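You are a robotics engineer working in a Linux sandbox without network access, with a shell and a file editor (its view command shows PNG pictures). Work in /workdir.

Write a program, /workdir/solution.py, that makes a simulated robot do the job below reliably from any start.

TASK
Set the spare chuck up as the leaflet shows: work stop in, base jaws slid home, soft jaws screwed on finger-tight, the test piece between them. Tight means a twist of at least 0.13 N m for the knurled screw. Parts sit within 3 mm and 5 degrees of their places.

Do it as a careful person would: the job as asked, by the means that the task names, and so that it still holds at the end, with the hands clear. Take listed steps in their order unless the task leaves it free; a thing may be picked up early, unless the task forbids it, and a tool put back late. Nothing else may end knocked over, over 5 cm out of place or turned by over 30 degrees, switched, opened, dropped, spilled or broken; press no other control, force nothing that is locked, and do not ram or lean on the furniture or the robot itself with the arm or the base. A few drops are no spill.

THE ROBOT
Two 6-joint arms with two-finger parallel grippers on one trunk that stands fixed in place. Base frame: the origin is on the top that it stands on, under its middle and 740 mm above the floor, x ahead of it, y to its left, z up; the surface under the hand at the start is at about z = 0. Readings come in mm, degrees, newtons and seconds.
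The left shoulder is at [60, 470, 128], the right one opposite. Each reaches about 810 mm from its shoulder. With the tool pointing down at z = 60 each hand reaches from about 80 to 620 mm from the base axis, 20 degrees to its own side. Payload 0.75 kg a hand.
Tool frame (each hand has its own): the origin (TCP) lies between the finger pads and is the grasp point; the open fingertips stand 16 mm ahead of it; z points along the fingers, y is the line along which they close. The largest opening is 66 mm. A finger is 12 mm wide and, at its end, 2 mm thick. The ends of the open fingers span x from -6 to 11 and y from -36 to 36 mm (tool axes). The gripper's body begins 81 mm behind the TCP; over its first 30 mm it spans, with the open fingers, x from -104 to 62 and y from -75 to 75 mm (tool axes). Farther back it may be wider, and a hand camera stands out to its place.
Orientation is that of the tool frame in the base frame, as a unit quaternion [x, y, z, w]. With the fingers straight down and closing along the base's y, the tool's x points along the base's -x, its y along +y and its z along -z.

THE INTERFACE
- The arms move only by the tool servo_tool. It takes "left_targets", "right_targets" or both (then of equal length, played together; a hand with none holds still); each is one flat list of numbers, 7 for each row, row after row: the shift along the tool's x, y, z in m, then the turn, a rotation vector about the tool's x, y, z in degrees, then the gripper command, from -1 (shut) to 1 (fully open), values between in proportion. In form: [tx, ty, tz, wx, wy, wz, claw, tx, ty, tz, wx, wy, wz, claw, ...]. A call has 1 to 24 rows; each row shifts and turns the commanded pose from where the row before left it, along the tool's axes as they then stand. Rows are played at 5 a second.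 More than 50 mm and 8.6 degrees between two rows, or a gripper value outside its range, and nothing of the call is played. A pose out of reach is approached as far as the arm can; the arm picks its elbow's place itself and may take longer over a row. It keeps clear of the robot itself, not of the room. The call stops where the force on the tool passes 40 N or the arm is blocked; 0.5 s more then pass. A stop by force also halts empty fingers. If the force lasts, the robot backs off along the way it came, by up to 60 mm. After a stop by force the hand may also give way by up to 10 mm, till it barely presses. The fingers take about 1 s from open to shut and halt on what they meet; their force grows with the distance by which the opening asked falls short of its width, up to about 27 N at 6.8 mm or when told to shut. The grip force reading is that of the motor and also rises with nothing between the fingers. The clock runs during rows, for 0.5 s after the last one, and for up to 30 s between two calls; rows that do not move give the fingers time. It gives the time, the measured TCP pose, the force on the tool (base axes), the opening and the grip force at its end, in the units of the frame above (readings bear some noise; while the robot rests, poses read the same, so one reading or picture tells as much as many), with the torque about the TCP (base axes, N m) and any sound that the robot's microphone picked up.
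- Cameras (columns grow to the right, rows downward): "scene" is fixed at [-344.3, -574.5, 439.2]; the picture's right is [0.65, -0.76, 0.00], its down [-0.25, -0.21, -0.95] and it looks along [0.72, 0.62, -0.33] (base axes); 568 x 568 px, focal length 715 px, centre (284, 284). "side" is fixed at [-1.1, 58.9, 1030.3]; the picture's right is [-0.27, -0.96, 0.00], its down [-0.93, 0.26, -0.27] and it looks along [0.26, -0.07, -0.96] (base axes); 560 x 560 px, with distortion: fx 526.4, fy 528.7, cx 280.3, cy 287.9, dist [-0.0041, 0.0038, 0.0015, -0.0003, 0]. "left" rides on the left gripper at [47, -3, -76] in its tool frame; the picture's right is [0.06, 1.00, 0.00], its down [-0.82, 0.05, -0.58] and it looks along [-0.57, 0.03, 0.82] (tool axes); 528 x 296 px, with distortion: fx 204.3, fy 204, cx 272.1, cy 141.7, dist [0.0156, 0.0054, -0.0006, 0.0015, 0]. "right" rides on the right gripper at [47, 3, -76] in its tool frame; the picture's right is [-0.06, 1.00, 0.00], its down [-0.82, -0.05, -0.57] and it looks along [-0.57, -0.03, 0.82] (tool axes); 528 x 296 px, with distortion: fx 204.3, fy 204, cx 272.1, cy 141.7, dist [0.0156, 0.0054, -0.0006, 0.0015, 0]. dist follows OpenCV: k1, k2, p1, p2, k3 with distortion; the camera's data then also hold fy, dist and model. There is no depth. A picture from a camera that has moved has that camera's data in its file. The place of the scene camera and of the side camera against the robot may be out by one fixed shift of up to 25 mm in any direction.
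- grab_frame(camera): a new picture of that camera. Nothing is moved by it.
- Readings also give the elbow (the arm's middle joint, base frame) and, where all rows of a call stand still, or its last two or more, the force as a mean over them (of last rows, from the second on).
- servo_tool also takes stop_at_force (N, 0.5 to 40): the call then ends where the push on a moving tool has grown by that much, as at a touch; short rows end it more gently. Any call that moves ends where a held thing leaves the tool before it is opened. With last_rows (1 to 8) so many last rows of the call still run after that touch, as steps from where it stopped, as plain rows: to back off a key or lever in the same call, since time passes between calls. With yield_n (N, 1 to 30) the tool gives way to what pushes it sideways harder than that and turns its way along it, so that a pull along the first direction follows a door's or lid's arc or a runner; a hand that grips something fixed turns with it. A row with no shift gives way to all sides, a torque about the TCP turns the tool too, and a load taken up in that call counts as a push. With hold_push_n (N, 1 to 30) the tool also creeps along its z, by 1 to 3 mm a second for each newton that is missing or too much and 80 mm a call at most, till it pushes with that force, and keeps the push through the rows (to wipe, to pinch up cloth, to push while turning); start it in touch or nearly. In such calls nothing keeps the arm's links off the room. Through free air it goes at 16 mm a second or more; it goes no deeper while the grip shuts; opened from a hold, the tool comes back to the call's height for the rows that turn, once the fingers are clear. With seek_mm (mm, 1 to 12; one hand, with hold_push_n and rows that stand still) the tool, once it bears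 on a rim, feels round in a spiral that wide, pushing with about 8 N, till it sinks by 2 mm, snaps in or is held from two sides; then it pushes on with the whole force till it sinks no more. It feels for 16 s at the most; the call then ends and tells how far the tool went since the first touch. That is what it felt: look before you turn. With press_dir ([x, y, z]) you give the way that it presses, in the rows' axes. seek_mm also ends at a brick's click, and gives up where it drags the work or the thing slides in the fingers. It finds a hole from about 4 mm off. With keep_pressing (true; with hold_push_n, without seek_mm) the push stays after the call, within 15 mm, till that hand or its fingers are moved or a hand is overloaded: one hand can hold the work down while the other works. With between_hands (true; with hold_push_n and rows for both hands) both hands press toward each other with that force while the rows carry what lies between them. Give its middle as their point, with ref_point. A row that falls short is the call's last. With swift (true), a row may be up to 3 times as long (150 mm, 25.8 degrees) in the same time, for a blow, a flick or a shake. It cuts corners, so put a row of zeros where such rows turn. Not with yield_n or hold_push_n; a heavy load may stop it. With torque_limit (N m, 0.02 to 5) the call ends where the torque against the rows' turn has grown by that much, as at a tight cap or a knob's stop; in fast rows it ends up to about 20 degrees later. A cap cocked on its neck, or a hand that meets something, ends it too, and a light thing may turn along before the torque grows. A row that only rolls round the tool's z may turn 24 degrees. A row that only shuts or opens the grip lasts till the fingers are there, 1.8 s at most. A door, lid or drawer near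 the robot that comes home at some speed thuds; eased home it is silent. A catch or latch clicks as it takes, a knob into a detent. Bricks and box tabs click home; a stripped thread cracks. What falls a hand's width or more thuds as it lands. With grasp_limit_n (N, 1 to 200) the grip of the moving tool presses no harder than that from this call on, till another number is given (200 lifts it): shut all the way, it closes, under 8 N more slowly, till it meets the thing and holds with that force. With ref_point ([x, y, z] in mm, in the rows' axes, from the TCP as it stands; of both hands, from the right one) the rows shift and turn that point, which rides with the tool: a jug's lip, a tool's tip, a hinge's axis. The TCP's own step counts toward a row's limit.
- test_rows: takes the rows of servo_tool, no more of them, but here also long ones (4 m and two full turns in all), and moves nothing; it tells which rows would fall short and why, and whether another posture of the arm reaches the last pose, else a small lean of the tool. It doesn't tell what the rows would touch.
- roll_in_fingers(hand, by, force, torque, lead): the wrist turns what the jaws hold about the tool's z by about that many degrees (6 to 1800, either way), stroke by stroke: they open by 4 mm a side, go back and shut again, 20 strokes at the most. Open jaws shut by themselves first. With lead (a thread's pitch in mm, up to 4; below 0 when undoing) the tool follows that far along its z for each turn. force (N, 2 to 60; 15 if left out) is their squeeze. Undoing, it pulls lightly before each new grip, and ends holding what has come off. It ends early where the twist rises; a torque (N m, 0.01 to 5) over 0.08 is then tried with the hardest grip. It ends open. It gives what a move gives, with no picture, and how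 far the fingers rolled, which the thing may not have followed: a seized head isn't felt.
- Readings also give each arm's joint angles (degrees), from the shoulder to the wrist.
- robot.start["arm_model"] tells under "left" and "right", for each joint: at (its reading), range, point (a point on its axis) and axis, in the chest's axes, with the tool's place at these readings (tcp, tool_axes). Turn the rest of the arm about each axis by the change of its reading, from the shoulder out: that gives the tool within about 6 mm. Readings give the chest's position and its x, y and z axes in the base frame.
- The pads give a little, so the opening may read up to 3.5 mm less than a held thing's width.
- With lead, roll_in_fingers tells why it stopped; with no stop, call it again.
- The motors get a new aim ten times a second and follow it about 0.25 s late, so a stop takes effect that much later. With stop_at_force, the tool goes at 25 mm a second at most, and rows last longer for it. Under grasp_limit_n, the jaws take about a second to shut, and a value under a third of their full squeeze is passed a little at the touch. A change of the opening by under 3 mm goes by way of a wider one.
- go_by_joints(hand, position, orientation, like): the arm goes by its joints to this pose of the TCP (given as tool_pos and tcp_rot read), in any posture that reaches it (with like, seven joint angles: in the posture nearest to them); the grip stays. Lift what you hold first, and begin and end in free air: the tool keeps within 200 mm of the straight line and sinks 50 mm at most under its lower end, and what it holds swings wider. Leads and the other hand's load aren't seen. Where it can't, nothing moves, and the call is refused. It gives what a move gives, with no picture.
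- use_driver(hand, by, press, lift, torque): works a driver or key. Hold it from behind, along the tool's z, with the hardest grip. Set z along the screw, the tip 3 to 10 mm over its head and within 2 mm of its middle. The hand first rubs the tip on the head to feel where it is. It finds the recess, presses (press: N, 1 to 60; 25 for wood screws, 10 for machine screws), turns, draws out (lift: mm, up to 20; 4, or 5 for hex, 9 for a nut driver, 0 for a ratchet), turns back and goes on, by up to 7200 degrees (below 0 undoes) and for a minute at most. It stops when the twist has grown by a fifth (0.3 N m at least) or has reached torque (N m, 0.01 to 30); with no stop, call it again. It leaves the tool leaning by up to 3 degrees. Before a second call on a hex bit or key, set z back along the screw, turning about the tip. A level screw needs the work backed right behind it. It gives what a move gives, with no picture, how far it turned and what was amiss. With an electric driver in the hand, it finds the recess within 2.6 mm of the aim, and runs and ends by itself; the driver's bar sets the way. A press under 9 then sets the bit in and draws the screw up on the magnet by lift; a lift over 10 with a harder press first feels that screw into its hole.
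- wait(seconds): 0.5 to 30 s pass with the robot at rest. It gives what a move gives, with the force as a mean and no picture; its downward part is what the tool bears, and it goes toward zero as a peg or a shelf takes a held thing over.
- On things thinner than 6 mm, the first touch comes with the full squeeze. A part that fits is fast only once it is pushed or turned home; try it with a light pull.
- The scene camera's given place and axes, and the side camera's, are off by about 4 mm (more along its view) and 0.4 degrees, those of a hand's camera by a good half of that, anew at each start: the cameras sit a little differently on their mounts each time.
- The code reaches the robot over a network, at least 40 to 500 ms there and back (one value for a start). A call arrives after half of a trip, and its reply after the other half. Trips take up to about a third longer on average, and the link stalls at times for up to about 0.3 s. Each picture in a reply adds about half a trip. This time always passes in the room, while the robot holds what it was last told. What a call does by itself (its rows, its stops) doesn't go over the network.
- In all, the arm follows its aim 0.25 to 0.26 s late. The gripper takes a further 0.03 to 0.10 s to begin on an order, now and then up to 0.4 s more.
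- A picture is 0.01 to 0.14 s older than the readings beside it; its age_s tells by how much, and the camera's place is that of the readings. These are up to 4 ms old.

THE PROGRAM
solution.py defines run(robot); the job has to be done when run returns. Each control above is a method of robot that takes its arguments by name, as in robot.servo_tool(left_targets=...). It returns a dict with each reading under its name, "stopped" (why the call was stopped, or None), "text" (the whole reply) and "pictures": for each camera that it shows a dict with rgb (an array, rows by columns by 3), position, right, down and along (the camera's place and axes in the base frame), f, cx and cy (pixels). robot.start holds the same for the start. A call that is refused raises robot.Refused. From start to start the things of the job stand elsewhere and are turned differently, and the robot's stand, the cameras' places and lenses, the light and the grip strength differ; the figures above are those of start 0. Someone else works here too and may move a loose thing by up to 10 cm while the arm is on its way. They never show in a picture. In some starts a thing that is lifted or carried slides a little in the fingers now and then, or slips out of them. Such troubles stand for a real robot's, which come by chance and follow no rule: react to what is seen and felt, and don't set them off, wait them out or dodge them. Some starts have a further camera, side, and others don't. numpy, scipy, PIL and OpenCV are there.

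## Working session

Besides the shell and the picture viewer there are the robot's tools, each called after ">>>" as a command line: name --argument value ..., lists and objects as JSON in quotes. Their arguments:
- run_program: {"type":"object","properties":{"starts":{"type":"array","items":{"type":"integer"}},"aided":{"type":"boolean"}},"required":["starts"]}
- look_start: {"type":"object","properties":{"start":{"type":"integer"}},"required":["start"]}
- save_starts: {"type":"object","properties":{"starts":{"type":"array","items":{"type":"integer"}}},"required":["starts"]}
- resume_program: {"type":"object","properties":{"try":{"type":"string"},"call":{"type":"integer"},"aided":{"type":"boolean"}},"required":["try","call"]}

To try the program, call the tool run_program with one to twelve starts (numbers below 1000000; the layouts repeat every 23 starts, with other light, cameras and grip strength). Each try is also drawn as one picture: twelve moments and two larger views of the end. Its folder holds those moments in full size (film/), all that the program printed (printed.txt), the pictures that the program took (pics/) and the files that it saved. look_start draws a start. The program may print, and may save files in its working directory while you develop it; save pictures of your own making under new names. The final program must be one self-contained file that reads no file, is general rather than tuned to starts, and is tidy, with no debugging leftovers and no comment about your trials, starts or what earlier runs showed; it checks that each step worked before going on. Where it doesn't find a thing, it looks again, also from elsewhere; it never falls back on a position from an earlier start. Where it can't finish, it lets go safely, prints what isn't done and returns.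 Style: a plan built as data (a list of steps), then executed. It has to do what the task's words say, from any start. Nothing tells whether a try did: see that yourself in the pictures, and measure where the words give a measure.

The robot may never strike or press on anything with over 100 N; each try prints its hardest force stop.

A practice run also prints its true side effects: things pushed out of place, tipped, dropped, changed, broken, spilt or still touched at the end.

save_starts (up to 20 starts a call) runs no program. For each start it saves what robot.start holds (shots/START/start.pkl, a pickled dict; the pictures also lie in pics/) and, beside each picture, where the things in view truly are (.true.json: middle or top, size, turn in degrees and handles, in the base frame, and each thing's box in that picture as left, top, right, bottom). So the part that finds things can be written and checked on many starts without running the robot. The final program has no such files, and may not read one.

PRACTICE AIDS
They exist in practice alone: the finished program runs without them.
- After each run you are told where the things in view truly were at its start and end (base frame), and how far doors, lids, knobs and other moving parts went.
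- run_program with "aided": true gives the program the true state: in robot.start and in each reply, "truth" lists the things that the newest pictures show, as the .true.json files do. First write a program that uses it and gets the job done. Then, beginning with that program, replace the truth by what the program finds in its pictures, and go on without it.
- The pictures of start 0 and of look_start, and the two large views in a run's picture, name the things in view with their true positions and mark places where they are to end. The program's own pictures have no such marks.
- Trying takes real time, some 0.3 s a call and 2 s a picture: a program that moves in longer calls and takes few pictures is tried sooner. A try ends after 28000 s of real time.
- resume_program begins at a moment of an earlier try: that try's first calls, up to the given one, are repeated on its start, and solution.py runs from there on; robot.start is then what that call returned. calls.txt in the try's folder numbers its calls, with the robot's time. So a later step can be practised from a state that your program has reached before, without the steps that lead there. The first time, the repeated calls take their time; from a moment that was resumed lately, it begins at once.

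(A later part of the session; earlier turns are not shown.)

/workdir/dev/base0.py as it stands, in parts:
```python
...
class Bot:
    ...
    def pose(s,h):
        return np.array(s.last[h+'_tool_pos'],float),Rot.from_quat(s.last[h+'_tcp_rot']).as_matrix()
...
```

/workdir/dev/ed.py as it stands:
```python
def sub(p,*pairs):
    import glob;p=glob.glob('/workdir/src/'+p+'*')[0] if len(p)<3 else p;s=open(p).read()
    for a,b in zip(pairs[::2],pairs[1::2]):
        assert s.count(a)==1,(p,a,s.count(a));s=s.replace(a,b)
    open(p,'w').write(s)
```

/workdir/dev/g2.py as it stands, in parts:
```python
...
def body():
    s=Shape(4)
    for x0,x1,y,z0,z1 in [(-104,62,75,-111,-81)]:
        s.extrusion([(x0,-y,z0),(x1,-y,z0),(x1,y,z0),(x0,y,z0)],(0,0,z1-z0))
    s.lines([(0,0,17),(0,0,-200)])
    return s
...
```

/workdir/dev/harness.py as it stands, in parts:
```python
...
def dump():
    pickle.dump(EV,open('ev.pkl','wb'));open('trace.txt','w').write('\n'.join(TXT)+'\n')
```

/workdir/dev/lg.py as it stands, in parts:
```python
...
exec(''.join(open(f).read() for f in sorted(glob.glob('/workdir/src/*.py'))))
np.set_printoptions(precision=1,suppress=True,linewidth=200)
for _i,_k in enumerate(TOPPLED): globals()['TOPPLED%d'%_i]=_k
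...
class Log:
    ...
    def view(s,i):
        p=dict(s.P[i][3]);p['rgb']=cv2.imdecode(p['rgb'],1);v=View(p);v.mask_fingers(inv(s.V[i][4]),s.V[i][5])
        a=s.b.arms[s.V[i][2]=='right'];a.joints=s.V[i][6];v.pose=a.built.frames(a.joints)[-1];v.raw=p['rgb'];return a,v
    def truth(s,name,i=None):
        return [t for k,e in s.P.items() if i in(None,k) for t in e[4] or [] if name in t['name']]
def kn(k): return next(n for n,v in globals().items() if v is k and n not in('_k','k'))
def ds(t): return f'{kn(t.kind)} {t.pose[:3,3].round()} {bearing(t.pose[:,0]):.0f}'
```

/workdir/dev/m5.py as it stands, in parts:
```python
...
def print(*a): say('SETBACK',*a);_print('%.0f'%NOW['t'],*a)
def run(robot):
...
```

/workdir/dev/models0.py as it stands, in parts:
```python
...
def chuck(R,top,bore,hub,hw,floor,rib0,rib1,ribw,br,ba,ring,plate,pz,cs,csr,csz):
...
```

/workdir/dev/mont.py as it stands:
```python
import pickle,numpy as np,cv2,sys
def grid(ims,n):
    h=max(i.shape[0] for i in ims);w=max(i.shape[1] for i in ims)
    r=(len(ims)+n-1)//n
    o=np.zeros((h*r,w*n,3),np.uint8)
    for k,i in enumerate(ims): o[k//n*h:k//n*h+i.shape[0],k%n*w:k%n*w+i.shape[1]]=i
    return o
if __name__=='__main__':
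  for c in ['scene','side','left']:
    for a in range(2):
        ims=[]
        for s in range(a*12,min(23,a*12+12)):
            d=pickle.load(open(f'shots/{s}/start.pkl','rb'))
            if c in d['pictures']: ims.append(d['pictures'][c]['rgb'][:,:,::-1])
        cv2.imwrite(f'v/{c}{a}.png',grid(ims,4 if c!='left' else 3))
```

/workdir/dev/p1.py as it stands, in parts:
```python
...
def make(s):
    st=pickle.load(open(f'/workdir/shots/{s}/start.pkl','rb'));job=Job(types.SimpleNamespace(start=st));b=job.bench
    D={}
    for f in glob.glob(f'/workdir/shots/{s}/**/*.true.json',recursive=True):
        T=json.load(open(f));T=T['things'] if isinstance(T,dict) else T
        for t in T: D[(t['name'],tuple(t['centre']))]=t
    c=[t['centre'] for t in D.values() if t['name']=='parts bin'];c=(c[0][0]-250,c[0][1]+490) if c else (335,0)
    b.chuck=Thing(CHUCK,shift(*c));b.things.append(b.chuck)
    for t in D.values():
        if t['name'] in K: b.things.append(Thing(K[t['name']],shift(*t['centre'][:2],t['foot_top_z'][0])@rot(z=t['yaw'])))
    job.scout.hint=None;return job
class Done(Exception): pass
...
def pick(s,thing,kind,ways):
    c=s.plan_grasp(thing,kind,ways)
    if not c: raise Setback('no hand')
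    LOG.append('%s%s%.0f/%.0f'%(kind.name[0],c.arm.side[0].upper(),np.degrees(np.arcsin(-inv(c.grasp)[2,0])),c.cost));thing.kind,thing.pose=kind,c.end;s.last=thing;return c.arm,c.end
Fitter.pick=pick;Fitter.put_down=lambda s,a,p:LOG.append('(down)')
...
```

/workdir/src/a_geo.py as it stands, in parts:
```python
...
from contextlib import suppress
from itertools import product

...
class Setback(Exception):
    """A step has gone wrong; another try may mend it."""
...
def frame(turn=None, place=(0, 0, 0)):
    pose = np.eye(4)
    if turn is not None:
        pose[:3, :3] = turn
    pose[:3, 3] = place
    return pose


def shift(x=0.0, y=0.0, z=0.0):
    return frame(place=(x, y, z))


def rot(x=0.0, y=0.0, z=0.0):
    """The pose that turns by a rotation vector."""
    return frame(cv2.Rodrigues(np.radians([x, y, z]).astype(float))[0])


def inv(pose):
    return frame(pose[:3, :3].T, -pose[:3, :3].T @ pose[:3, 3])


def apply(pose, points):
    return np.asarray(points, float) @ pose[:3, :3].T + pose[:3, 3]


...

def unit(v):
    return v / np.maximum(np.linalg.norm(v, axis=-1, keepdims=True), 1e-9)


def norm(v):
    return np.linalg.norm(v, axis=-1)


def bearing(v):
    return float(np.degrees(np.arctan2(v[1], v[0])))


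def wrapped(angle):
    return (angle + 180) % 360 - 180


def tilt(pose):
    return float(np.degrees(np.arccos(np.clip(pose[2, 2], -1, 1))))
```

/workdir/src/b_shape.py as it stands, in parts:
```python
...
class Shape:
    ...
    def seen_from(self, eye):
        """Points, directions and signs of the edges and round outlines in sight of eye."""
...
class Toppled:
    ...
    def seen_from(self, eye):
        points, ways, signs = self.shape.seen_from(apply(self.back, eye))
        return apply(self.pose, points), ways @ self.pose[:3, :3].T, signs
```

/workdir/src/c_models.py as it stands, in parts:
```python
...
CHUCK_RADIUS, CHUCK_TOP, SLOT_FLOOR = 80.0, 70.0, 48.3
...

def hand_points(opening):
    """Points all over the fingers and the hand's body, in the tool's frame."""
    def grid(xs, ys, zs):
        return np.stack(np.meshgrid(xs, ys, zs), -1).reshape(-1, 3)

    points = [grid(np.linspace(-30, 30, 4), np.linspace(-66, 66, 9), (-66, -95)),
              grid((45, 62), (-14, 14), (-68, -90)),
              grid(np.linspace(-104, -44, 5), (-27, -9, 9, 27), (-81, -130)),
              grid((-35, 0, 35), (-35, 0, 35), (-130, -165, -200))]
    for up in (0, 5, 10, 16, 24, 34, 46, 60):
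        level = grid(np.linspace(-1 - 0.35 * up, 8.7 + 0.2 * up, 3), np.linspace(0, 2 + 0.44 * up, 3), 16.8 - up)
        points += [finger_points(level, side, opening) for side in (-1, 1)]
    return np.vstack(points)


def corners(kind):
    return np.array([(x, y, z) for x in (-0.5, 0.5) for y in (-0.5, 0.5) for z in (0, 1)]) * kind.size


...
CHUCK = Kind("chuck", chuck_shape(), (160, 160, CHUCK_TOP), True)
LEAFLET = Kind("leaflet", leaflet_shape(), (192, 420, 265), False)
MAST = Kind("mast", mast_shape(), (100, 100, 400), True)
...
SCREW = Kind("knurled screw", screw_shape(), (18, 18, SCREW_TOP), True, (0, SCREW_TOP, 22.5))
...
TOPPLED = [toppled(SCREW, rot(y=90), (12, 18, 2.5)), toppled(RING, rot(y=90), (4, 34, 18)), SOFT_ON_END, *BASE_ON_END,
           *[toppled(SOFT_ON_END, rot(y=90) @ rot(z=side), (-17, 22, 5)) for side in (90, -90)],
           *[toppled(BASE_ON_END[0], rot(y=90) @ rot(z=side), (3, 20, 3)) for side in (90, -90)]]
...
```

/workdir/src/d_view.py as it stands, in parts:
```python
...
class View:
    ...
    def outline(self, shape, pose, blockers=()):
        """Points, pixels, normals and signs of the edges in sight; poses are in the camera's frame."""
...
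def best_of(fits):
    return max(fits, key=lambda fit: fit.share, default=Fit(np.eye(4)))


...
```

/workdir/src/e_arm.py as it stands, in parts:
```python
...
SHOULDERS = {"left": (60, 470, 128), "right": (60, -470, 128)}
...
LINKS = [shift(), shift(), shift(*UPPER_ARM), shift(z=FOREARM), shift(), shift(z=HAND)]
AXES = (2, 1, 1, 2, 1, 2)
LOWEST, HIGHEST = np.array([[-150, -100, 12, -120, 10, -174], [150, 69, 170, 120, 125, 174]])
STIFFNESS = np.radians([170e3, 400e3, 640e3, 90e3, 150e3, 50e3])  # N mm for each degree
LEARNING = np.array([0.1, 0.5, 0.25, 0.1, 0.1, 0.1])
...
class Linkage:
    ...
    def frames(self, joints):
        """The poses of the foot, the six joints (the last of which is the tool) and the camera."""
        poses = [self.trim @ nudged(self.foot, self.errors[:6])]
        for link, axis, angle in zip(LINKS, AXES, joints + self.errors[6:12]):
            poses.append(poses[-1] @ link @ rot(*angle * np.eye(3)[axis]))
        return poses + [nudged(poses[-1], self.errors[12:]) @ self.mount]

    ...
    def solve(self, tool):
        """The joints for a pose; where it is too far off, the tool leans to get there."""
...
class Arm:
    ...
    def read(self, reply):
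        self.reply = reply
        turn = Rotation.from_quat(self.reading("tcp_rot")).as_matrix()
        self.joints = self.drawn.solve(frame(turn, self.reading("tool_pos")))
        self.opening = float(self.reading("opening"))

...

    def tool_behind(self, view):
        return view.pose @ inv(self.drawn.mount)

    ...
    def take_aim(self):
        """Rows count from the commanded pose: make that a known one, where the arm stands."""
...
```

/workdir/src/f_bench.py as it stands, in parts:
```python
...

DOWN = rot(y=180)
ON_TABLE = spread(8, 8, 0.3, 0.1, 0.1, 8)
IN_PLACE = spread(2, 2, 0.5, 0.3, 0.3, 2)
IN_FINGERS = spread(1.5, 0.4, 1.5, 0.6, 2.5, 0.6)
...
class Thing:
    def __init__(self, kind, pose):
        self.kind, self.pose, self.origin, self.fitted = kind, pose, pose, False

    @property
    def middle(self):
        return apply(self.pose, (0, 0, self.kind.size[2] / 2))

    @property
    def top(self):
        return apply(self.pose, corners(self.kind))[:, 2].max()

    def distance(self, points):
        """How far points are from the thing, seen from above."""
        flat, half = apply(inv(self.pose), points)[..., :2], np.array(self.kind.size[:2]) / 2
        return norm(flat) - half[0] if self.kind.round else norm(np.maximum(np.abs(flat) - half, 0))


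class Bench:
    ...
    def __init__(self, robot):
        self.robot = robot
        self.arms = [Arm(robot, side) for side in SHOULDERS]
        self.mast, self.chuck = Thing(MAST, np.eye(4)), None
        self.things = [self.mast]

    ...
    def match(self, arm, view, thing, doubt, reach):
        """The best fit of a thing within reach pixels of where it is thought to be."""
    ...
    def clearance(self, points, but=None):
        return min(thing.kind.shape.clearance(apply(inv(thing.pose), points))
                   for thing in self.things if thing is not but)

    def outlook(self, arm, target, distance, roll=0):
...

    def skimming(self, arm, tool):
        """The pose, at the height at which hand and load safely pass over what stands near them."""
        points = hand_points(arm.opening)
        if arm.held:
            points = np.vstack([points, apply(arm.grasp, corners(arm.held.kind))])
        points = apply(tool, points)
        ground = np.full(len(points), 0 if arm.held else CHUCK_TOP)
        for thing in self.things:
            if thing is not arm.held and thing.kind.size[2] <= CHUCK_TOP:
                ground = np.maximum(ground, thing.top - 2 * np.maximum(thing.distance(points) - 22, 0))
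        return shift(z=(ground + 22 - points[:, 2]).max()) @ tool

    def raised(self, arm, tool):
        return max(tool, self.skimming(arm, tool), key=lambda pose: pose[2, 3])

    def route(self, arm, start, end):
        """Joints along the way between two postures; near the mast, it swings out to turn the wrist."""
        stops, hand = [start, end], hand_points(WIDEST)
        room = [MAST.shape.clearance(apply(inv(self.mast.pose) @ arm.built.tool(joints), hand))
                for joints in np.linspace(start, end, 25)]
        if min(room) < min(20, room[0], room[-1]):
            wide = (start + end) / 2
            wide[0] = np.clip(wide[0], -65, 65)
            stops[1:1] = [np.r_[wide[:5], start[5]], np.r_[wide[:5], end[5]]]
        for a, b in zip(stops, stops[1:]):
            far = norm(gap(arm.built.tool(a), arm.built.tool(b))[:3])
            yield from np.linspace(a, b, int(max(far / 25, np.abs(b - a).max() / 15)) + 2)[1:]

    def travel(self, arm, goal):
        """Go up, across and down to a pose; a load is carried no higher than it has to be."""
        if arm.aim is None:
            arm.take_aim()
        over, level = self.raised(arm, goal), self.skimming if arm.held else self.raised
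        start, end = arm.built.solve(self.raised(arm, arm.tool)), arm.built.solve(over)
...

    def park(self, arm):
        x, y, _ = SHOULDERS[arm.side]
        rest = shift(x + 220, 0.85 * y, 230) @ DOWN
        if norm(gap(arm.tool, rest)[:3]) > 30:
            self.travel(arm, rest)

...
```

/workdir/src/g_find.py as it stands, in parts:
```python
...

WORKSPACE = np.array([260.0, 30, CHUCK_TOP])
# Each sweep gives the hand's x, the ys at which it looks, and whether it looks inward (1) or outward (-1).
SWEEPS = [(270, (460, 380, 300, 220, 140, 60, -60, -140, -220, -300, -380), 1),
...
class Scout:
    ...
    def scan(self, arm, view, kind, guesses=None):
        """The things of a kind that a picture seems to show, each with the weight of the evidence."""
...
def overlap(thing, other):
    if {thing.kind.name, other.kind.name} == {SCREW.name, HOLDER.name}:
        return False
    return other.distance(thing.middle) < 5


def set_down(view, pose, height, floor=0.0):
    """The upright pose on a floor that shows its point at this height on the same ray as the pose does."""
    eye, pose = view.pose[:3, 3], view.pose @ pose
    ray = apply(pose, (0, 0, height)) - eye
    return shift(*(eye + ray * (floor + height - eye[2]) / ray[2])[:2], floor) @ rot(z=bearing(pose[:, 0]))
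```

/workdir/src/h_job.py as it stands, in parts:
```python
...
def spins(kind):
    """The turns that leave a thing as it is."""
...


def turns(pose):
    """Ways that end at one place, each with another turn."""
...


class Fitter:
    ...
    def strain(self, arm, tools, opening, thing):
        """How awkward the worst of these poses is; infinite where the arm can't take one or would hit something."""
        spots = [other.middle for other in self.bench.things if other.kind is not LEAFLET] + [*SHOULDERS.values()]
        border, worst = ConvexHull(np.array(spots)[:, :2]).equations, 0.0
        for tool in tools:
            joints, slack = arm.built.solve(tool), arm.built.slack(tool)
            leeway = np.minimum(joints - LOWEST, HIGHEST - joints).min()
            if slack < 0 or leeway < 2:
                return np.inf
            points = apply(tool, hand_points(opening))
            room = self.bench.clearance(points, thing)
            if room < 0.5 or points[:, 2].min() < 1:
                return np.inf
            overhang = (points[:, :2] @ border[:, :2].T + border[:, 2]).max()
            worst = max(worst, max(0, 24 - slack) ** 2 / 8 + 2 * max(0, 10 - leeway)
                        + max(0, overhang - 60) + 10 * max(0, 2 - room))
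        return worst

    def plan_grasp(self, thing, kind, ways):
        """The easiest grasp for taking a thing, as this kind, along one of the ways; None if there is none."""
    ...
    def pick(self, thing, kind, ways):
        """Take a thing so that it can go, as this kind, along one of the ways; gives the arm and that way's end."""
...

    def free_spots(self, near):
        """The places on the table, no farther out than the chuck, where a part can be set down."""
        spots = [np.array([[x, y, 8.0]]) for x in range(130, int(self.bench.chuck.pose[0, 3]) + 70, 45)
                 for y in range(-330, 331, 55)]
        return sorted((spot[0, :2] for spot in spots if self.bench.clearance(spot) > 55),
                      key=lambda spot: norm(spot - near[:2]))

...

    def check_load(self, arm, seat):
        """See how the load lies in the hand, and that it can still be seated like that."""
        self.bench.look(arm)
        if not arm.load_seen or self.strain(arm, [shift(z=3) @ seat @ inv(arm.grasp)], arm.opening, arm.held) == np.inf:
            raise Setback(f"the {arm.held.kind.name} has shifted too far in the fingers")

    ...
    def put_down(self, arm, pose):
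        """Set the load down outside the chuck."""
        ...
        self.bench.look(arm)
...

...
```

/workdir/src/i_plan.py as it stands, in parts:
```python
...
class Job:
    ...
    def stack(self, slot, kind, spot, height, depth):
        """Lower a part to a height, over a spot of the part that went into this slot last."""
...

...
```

```bash
cd /workdir && python3 - <<'E'
import sys;sys.path.insert(0,'dev');from ed import sub
s=open('src/f_bench.py').read()
a=s.index('    def skimming(self, arm, tool):');b=s.index('    def park(self, arm):')
sub('f',s[a:b],'''    def skimming(self, arm, tool):
        """The pose, at the height at which arm and load safely pass over what stands near them."""
        points = arm.bulk(tool)
        ground = np.full(len(points), 0 if arm.held else CHUCK_TOP)
        for thing in self.things:
            if thing is not arm.held and not thing.tall:
                ground = np.maximum(ground, thing.top - 2 * np.maximum(thing.distance(points) - 22, 0))
        return shift(z=(ground + 22 - points[:, 2]).max()) @ tool

    def raised(self, arm, tool):
        return max(tool, self.skimming(arm, tool), key=lambda pose: pose[2, 3])

    def passing(self, arm, tool):
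        """A pose on the way, drawn aside from tall things; a load goes no higher than it has to."""
        tool = self.skimming(arm, tool) if arm.held else self.raised(arm, tool)
        for _, thing in product(range(5), self.things):
            if thing.tall and (lack := 18 - thing.clearance(arm.bulk(tool))) > 0:
                tool = shift(min(lack, 25) * np.sign((self.chuck.pose - thing.pose)[0, 3])) @ tool
        return self.raised(arm, tool)

    def travel(self, arm, goal):
        """Go up, across and down to a pose."""
        if arm.aim is None:
            arm.take_aim()
        under, over = self.raised(arm, arm.tool), self.raised(arm, goal)
        start, end = arm.built.solve(under), arm.built.solve(over)
        count = int(max(norm((over - under)[:3, 3]) / 25, np.abs(end - start).max() / 8))
        across = [joints + wrapped(arm.built.solve(self.passing(arm, arm.built.tool(joints))) - joints)
                  for joints in np.linspace(start, end, count + 2)[1:-1]]
        down = [arm.built.solve(shift(z=z) @ goal) for z in np.arange(0, (over - goal)[2, 3], 15)[::-1]]
        arm.run([start, *across, end, *down])

''','''    def distance(self, points):''','''    @property
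    def tall(self):
        return self.kind.size[2] > CHUCK_TOP

    def clearance(self, points):
        return self.kind.shape.clearance(apply(inv(self.pose), points)) - 8 * (self.kind is LEAFLET)

    def distance(self, points):''','''        return min(thing.kind.shape.clearance(apply(inv(thing.pose), points))
                   for thing in self.things if thing is not but)
''','''        return min(thing.clearance(points) for thing in self.things if thing is not but)
''','''        self.mast, self.chuck = Thing(MAST, np.eye(4)), None
''','''        self.mast, self.chuck = Thing(MAST, np.eye(4)), Thing(CHUCK, shift(*WORKSPACE[:2]))
''','''DOWN = rot(y=180)
''','''DOWN = rot(y=180)
WORKSPACE = np.array([260.0, 30, CHUCK_TOP])
''')
sub('g','''WORKSPACE = np.array([260.0, 30, CHUCK_TOP])
''','')
sub('e','''    def tool_behind(self, view):''','''    def body(self, tool, opening):
        """Points all over the hand and the forearm, with the tool at this pose."""
        forearm = self.built.frames(self.built.solve(tool))[3]
        return np.vstack([apply(tool, hand_points(round(opening))), apply(forearm, FOREARM_POINTS)])

    def bulk(self, tool):
        """The same with the fingers as they are, and their load."""
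        load = [apply(tool @ self.grasp, corners(self.held.kind))] if self.held else []
        return np.vstack([self.body(tool, self.opening), *load])

    def tool_behind(self, view):''','''AXES = (2, 1, 1, 2, 1, 2)
''','''AXES = (2, 1, 1, 2, 1, 2)
FOREARM_POINTS = grid((-32, 0, 32), (-32, 0, 32), range(90, 331, 30))
''')
sub('c','''def hand_points(opening):
    """Points all over the fingers and the hand's body, in the tool's frame."""
    def grid(xs, ys, zs):
        return np.stack(np.meshgrid(xs, ys, zs), -1).reshape(-1, 3)

''','''@cache
def hand_points(opening):
    """Points all over the fingers and the hand's body, in the tool's frame."""
''','''    return np.array([(x, y, z) for x in (-0.5, 0.5) for y in (-0.5, 0.5) for z in (0, 1)]) * kind.size
''','''    return grid((-0.5, 0.5), (-0.5, 0.5), (0, 1)) * kind.size
''')
sub('a','from itertools import product','from functools import cache\nfrom itertools import product','''def unit(v):''','''def grid(xs, ys, zs):
    return np.stack(np.meshgrid(xs, ys, zs), -1).reshape(-1, 3)


def unit(v):''')
s=open('src/h_job.py').read()
a=s.index('    def free_spots(self, near):');b=s.index('    def check_load(')
sub('h','points = apply(tool, hand_points(opening))','points = arm.body(tool, opening)',
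'''                        + max(0, overhang - 60) + 10 * max(0, 2 - room))''','''                        + max(0, overhang - 60) + 10 * max(0, 2 - room) + max(0, 130 - tilt(tool)))''',
s[a:b],'''    def free_spots(self, thing, near):
        """The places on the table where a thing can be set down, those near a point first."""
        spots = grid(np.arange(130, self.bench.chuck.pose[0, 3] + 130, 50), range(-375, 376, 50), 8)
        return sorted((spot[:2] for spot in spots if self.bench.clearance(spot[None], thing) > 45
                       and min(norm((spot - foot)[:2]) for foot in SHOULDERS.values()) > 190),
                      key=lambda spot: norm(spot - near[:2]))

    def fetch(self, thing, kind, way):
        """Take a part for a way; one that has toppled or is out of reach is first turned or moved on the table."""
        ways = [way @ spin for spin in spins(kind)]

        def direct(part):
            return (part.kind is kind or kind is SCREW) and self.plan_grasp(part, kind, ways)

        def righting(part):
            stage = part.kind.righted
            return stage and stage is not SCREW and self.plan_grasp(part, stage, turns(part.pose))

        def station(stage, near):
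            options = []
            for spot in self.free_spots(thing, near)[:8]:
                for end in turns(shift(*spot)):
                    part, there = Thing(stage, end[0]), self.plan_grasp(thing, stage, [end])
                    if there and (onward := direct(part) or righting(part)):
                        options.append((there.cost + onward.cost + norm(spot - near[:2]) / 5, stage, [end]))
            return options and min(options, key=lambda option: option[0])[1:]

        for _ in range(3):
            if not direct(thing):
                self.bench.things.remove(thing)
                stop = (thing.kind.righted and kind is not SCREW and station(thing.kind.righted, thing.middle)
                        or station(thing.kind, (thing.middle + way[-1][:3, 3]) / 2))
                self.bench.things.append(thing)
                if not stop:
                    raise Setback(f"no hand can bring the {kind.name} to its place")
                self.put_down(*self.pick(thing, *stop))
        return self.pick(thing, kind, ways)

''')
sub('dev/p1.py','''    job.scout.hint=None''','''    L=[t for t in D.values() if t['name']=='leaflet'];b.things.append(Thing(LEAFLET,shift(*L[0]['centre'][:2])@rot(z=L[0]['yaw']+90) if L else shift(610,-5)))
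    job.scout.hint=None''',"'%s%s%.0f/%.0f'%(kind.name[0],","'%s%s%.0f/%.0f'%(kind.name[0] if not thing.kind.righted else kind.name[0].upper()+str(int(thing.kind.size[2])),")
E
time python3 dev/p1.py 0 1
```

```text
0 [285.  50.] 4s bL20/54 sR20/20 kR0/2 kR30/30 tL0/3
1 [185.  50.] 4s bL10/10 sR10/10 sR0/5 kR20/20 kR0/1 tL0/3
2 [285. 100.] 5s wL0/1 bL10/10 sR30/32 sR20/20 kR20/24 kR40/40 kR-10/15 tL0/6
3 [285.  50.] 4s bL0/25 bL20/45 sL0/9 kR0/2 kR30/30 kR0/1
4 [335.   0.] 4s bL30/127 sR20/20 kR20/26 tL-10/15
5 [235.   0.] 3s bL30/30 sR0/2 sR0/17 kR10/10 kR0/1 tL0/3
6 [185. 100.] 5s kL20/20 kR30/30 kR0/1
7 [285.   0.] 3s bL30/30 sR10/10 kR20/20 tL0/3
8 [335. 100.] 6s bL-30/62 sL10/10 sR30/34 kR20/22 kR50/50 kR30/30 tL0/4
9 [185. -50.] 3s bL30/33 kR0/1 tL0/2
10 [335.  50.] 5s bL30/30 sR10/14 sR30/30 sR10/24 kR10/12 kR30/31 kR-10/15 tL0/7
11 [285.   0.] 3s bL30/30 sR10/10 kR20/20 kR0/2 tL0/5
12 [235.  50.] 3s wL0/1 bL10/10 sR20/20 kR0/1 kR20/27 tL0/3
13 [285. 100.] 5s wL0/1 bL10/13 sR30/32 sR20/20 kR20/20 kR40/40 kR-10/15 tL0/8
14 [235.  50.] 3s bL10/10 sL10/12 kR20/20 kR0/1 tL0/6
15 [235.  50.] 5s bL-30/77 sL0/11 sR20/20 kR20/20 kR0/1 tL10/27
16 [285.  50.] 4s bL20/23 sR20/20 kR0/2 kR30/30 kR0/1 tL0/6
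17 [335. 100.] 6s bL10/17 sL-10/17 sL30/30 sR30/34 kR20/22 kL40/41 kR20/30 tL0/8
18 [235.  50.] 3s bL10/10 sR20/20 kR20/20 kR0/1 tL0/4
19 [235. 100.] 6s sL20/20 sR10/10 kL20/20 kL30/30 kR-10/15 tL0/7
20 [185.   0.] 3s bL-10/26 bL20/20 kR0/5 tL0/3
21 [235.  50.] 3s bL10/10 sR20/20 kR20/20 tL0/6
22 [335.  50.] 5s bL20/41 sR30/30 sR10/10 kR10/10 kR30/31 kR-10/15 tL0/5
real	0m48.378s
user	1m33.842s
sys	0m0.222s
```

```bash
cd /workdir && cat > dev/b1.py <<'E'
# glimpses of toppled kinds in logged pictures, labelled true/false -> /tmp/gl.pkl
exec(open('/workdir/dev/lg.py').read())
def go(a):
    run,pics=a;L=Log(run,'T');out=[];b=L.b
    for i in pics:
        if i not in L.P: continue
        arm,v=L.view(i)
        for kind in TOPPLED:
            T=[(apply(L.off,t['centre']),t) for t in L.truth(kind.name,i)]
            for rank,g in enumerate(v.spots(kind.shape,range(0,360,6),8)):
                th=Thing(kind,g)
                if any(overlap(th,o) for o in b.things): continue
                f=b.match(arm,v,th,ON_TABLE,0);whole=len(kind.shape.seen_from(inv(f.pose)[:3,3])[0])
                th.pose=set_down(v,f.pose,kind.size[2]);d=min([norm(c-th.middle) for c,_ in T]+[99])
                out.append((run,i,kn(kind),rank,th.middle,bearing(th.pose[:,0]),f.share,f.hits/whole,f.weakest,f.hits,d))
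    return out
if __name__=='__main__':
    from multiprocessing import Pool
    J=[('021s4',[i]) for i in range(23,67)]+[('021s8',[i]) for i in range(33,77)]
    pickle.dump(sum(Pool(2).map(go,J),[]),open('/tmp/gl.pkl','wb'))
E
export OMP_NUM_THREADS=1 OPENBLAS_NUM_THREADS=1; python3 - <<'E'
exec(open('/workdir/dev/lg.py').read())
import cProfile,pstats
L=Log('021s4','T');arm,v=L.view(46)
pr=cProfile.Profile();pr.enable();g=L.job.scout.scan(arm,v,TOPPLED7);pr.disable();print([(w,ds(t)) for w,t in g])
pstats.Stats(pr).sort_stats('tottime').print_stats(6)
E
python3 dev/ov.py 021s4 0.66 3 46r 49r 55r 58r 61r 64r 021s8/56r 59r 65r 68r 71r 74r
```

```text
[(np.float64(0.1970212765957447), 'TOPPLED7 [336. 180.   0.] 90')]
         56380 function calls (55029 primitive calls) in 1.310 seconds

   Ordered by: internal time
   List reduced from 222 to 6 due to restriction <6>

   ncalls  tottime  percall  cumtime  percall filename:lineno(function)
      240    1.062    0.004    1.062    0.004 {filter2D}
     2039    0.060    0.000    0.060    0.000 {method 'reduce' of 'numpy.ufunc' objects}
        1    0.031    0.031    1.140    1.140 <string>:495(spots)
      577    0.027    0.000    0.033    0.000 <string>:384(project)
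       79    0.023    0.000    0.023    0.000 {remap}
       86    0.021    0.000    0.040    0.000 <string>:153(hides)
```

View /workdir/v/a.png

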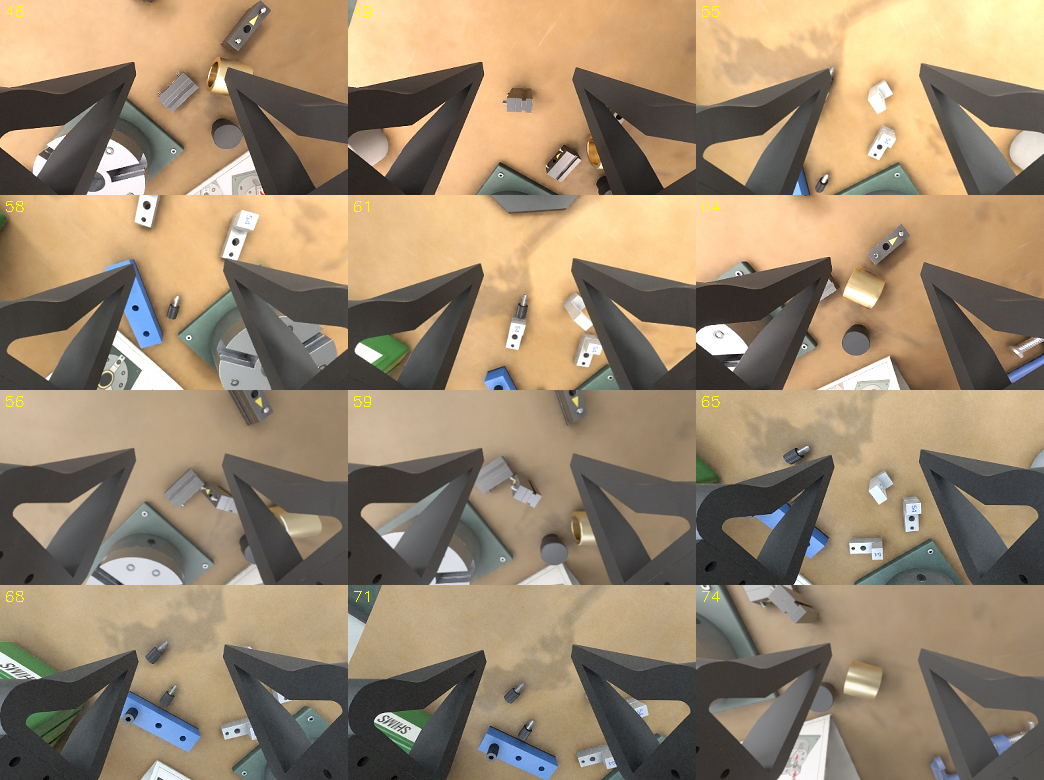

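```bash
cd /workdir && export OMP_NUM_THREADS=1 OPENBLAS_NUM_THREADS=1 && sed -i 's/^np.set_printoptions/cv2.setNumThreads(1);np.set_printoptions/' dev/lg.py && time python3 dev/b1.py && python3 - <<'E'
import pickle,numpy as np
G=pickle.load(open('/tmp/gl.pkl','rb'))
for run,c0 in (('021s4',46),('021s8',56)):
  for k in range(9):
    g=[x for x in G if x[0]==run and x[2]==f'TOPPLED{k}' and min(x[6],x[7]/.85)>.35];C=[]
    for x in sorted(g,key=lambda x:-min(x[6],x[7]/.85)):
        for c in C:
            if np.linalg.norm(c[0][4]-x[4])<8: c.append(x);break
        else: C.append([x])
    f=lambda x:'%s%.0f/%.0f'%('c' if x[1]>=c0 else '',100*min(x[6],x[7]/.85),100*x[8])
    print(run,k,' | '.join(('T' if c[0][10]<8 else 'f')+'(%.0f,%.0f) '%tuple(c[0][4][:2])+' '.join(map(f,c[:4])) for c in [c for c in C if c[0][10]<8]+[c for c in C if c[0][10]>=8][:2]))
E
```

```text
Still running in the background as job /tmp/bash_jobs.1000/8cb628b9a254 (pid 4526).
```

```bash
cat /tmp/bash_jobs.1000/8cb628b9a254/stdout; tail -3 /tmp/bash_jobs.1000/8cb628b9a254/stderr
```

```text
021s4 0 T(386,-149) 80/75 c76/70 c74/68 68/62 | T(249,-312) c57/52 54/41 51/27 c50/37 | f(350,190) c58/43 c57/39 c53/42 40/24 | f(393,-143) c55/24
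021s4 1 T(370,254) 87/86 75/73 c68/53 c63/52 | f(260,99) 56/53 50/47 48/42 46/35 | f(488,-435) 55/27 51/29
021s4 2 
021s4 3 
021s4 4 
021s4 5 f(337,189) c60/34 c59/36 41/39 41/31 | f(234,-0) 60/0
021s4 6 f(234,-4) 61/0 57/0 | f(336,165) c60/36
021s4 7 T(334,179) c79/70 c73/69 68/59 c68/63 | f(262,-104) c58/19 c56/16 49/22 48/20 | f(392,-200) 57/11
021s4 8 T(334,179) c73/64 c70/62 c68/63 c68/63 | f(262,-104) c58/19 c56/16 48/22 48/20 | f(392,-200) 57/11 35/0
021s8 0 T(392,-216) 79/61 c75/64 71/65 62/54 | T(346,-277) c70/65 c69/63 c67/62 63/42 | f(269,275) c69/55 66/48 c65/42 c64/47 | f(436,-254) c59/51 c59/50 46/29 c39/31
021s8 1 T(440,356) c84/78 c46/31 c45/29 | f(263,-90) c64/48 61/50 c60/44 | f(516,-350) c64/20
021s8 2 
021s8 3 
021s8 4 
021s8 5 f(276,267) c68/34 c68/35 58/14 | f(280,-116) 60/42
021s8 6 T(260,-78) 35/30 | f(276,264) c73/46 72/60 c67/40 c59/11 | f(264,-143) 65/50 58/56 c55/30 39/35
021s8 7 T(278,265) 78/71 c77/69 73/51 c72/67 | f(404,-13) c63/28 c60/28 44/12 c40/29 | f(323,-14) c62/6 46/3 c44/6
021s8 8 T(278,265) 79/72 c77/70 c73/69 72/50 | f(404,-13) c63/28 c60/28 44/12 c39/29 | f(323,-14) c62/6 46/3 c44/6
real	14m12.939s
user	27m52.561s
sys	0m1.097s
```

```bash
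cd /workdir && cat > /tmp/d.py <<'E'
exec(open('/workdir/dev/lg.py').read())
sys.path.insert(0,'dev');from mont import grid as G
L=Log('021s4','T');ims=[]
for i,ks in ((49,(3,4)),(50,(3,4)),(55,(2,)),(56,(2,))):
  arm,v=L.view(i)
  for k in ks:
    kind=TOPPLED[k];sp=v.spots(kind.shape,range(0,360,6),3);print(i,k,kind.size,len(kind.shape.seen_from(np.array([0,0,500.]))[0]),[(t['centre'],t['yaw']) for t in L.truth(kind.name,i) if t['centre'][2]>28])
    for n,g in enumerate(sp):
        th=Thing(kind,g);f=L.b.match(arm,v,th,ON_TABLE,0);print('   ',ds(th),[o.kind.name for o in L.b.things if overlap(th,o)],'%.2f %d %.2f'%f[1:4],len(kind.shape.seen_from(inv(f.pose)[:3,3])[0]))
    t=[t for t in L.truth(kind.name,i) if t['centre'][2]>28][0];c=apply(L.off,t['centre'])
    f=best_of(L.b.match(arm,v,Thing(kind,shift(*c[:2])@rot(z=a)),ON_TABLE,6) for a in range(0,360,30))
    print('   best',ds(Thing(kind,v.pose@f.pose)),'%.2f %d %.2f'%f[1:4],len(kind.shape.seen_from(inv(f.pose)[:3,3])[0]))
    px=v.outline(kind.shape,f.pose)[1];m=px.mean(0).astype(int)-35;im=cv2.resize(v.raw[m[1]:m[1]+70,m[0]:m[0]+70,::-1],None,fx=5,fy=5,interpolation=cv2.INTER_CUBIC)
    for q in px: cv2.circle(im,tuple(np.rint((q-m+.5)*5).astype(int)),1,(0,0,255),-1)
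    ims.append(im)
cv2.imwrite('v/a.png',G(ims,3))
E
python3 /tmp/d.py | sed 's/np.float64//g' | cut -c1-150
```

```text
49 3 ((33.8), (20.0), (62.0)) 279 [([196.0, 245.0, 31.0], 27.0)]
   best TOPPLED3 [193. 250.  -0.] -149 0.65 185 0.51 392
49 4 ((33.8), (20.0), (62.0)) 279 [([196.0, 245.0, 31.0], 27.0)]
   best TOPPLED4 [193. 250.  -0.] 31 0.65 185 0.51 392
50 3 ((33.8), (20.0), (62.0)) 279 [([196.0, 245.0, 31.0], 27.0)]
   best TOPPLED3 [193. 249.   0.] -149 0.69 210 0.57 397
50 4 ((33.8), (20.0), (62.0)) 279 [([196.0, 245.0, 31.0], 27.0)]
   best TOPPLED4 [193. 249.   0.] 31 0.70 213 0.58 397
55 2 ((29.85000000000001), (24.0), (63.0)) 227 [([195.0, -251.0, 31.0], 0.0)]
    SOFT_ON_END [ 187. -247.    0.] -6 [] 0.81 205 0.69 310
    SOFT_ON_END [ 237. -193.    0.] 120 [] 0.20 62 0.15 310
    SOFT_ON_END [ 169. -255.    0.] -6 [] 0.46 90 0.40 285
   best SOFT_ON_END [ 187. -248.    3.] 0 0.81 206 0.69 310
56 2 ((29.85000000000001), (24.0), (63.0)) 227 [([195.0, -251.0, 31.0], 0.0)]
    SOFT_ON_END [ 233. -298.    0.] -54 [] 0.18 53 0.11 310
    SOFT_ON_END [ 275. -276.    0.] -60 [] 0.20 56 0.16 310
    SOFT_ON_END [ 187. -246.    0.] -6 [] 0.80 208 0.66 310
   best SOFT_ON_END [ 186. -248.    3.] -0 0.81 210 0.68 310
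```

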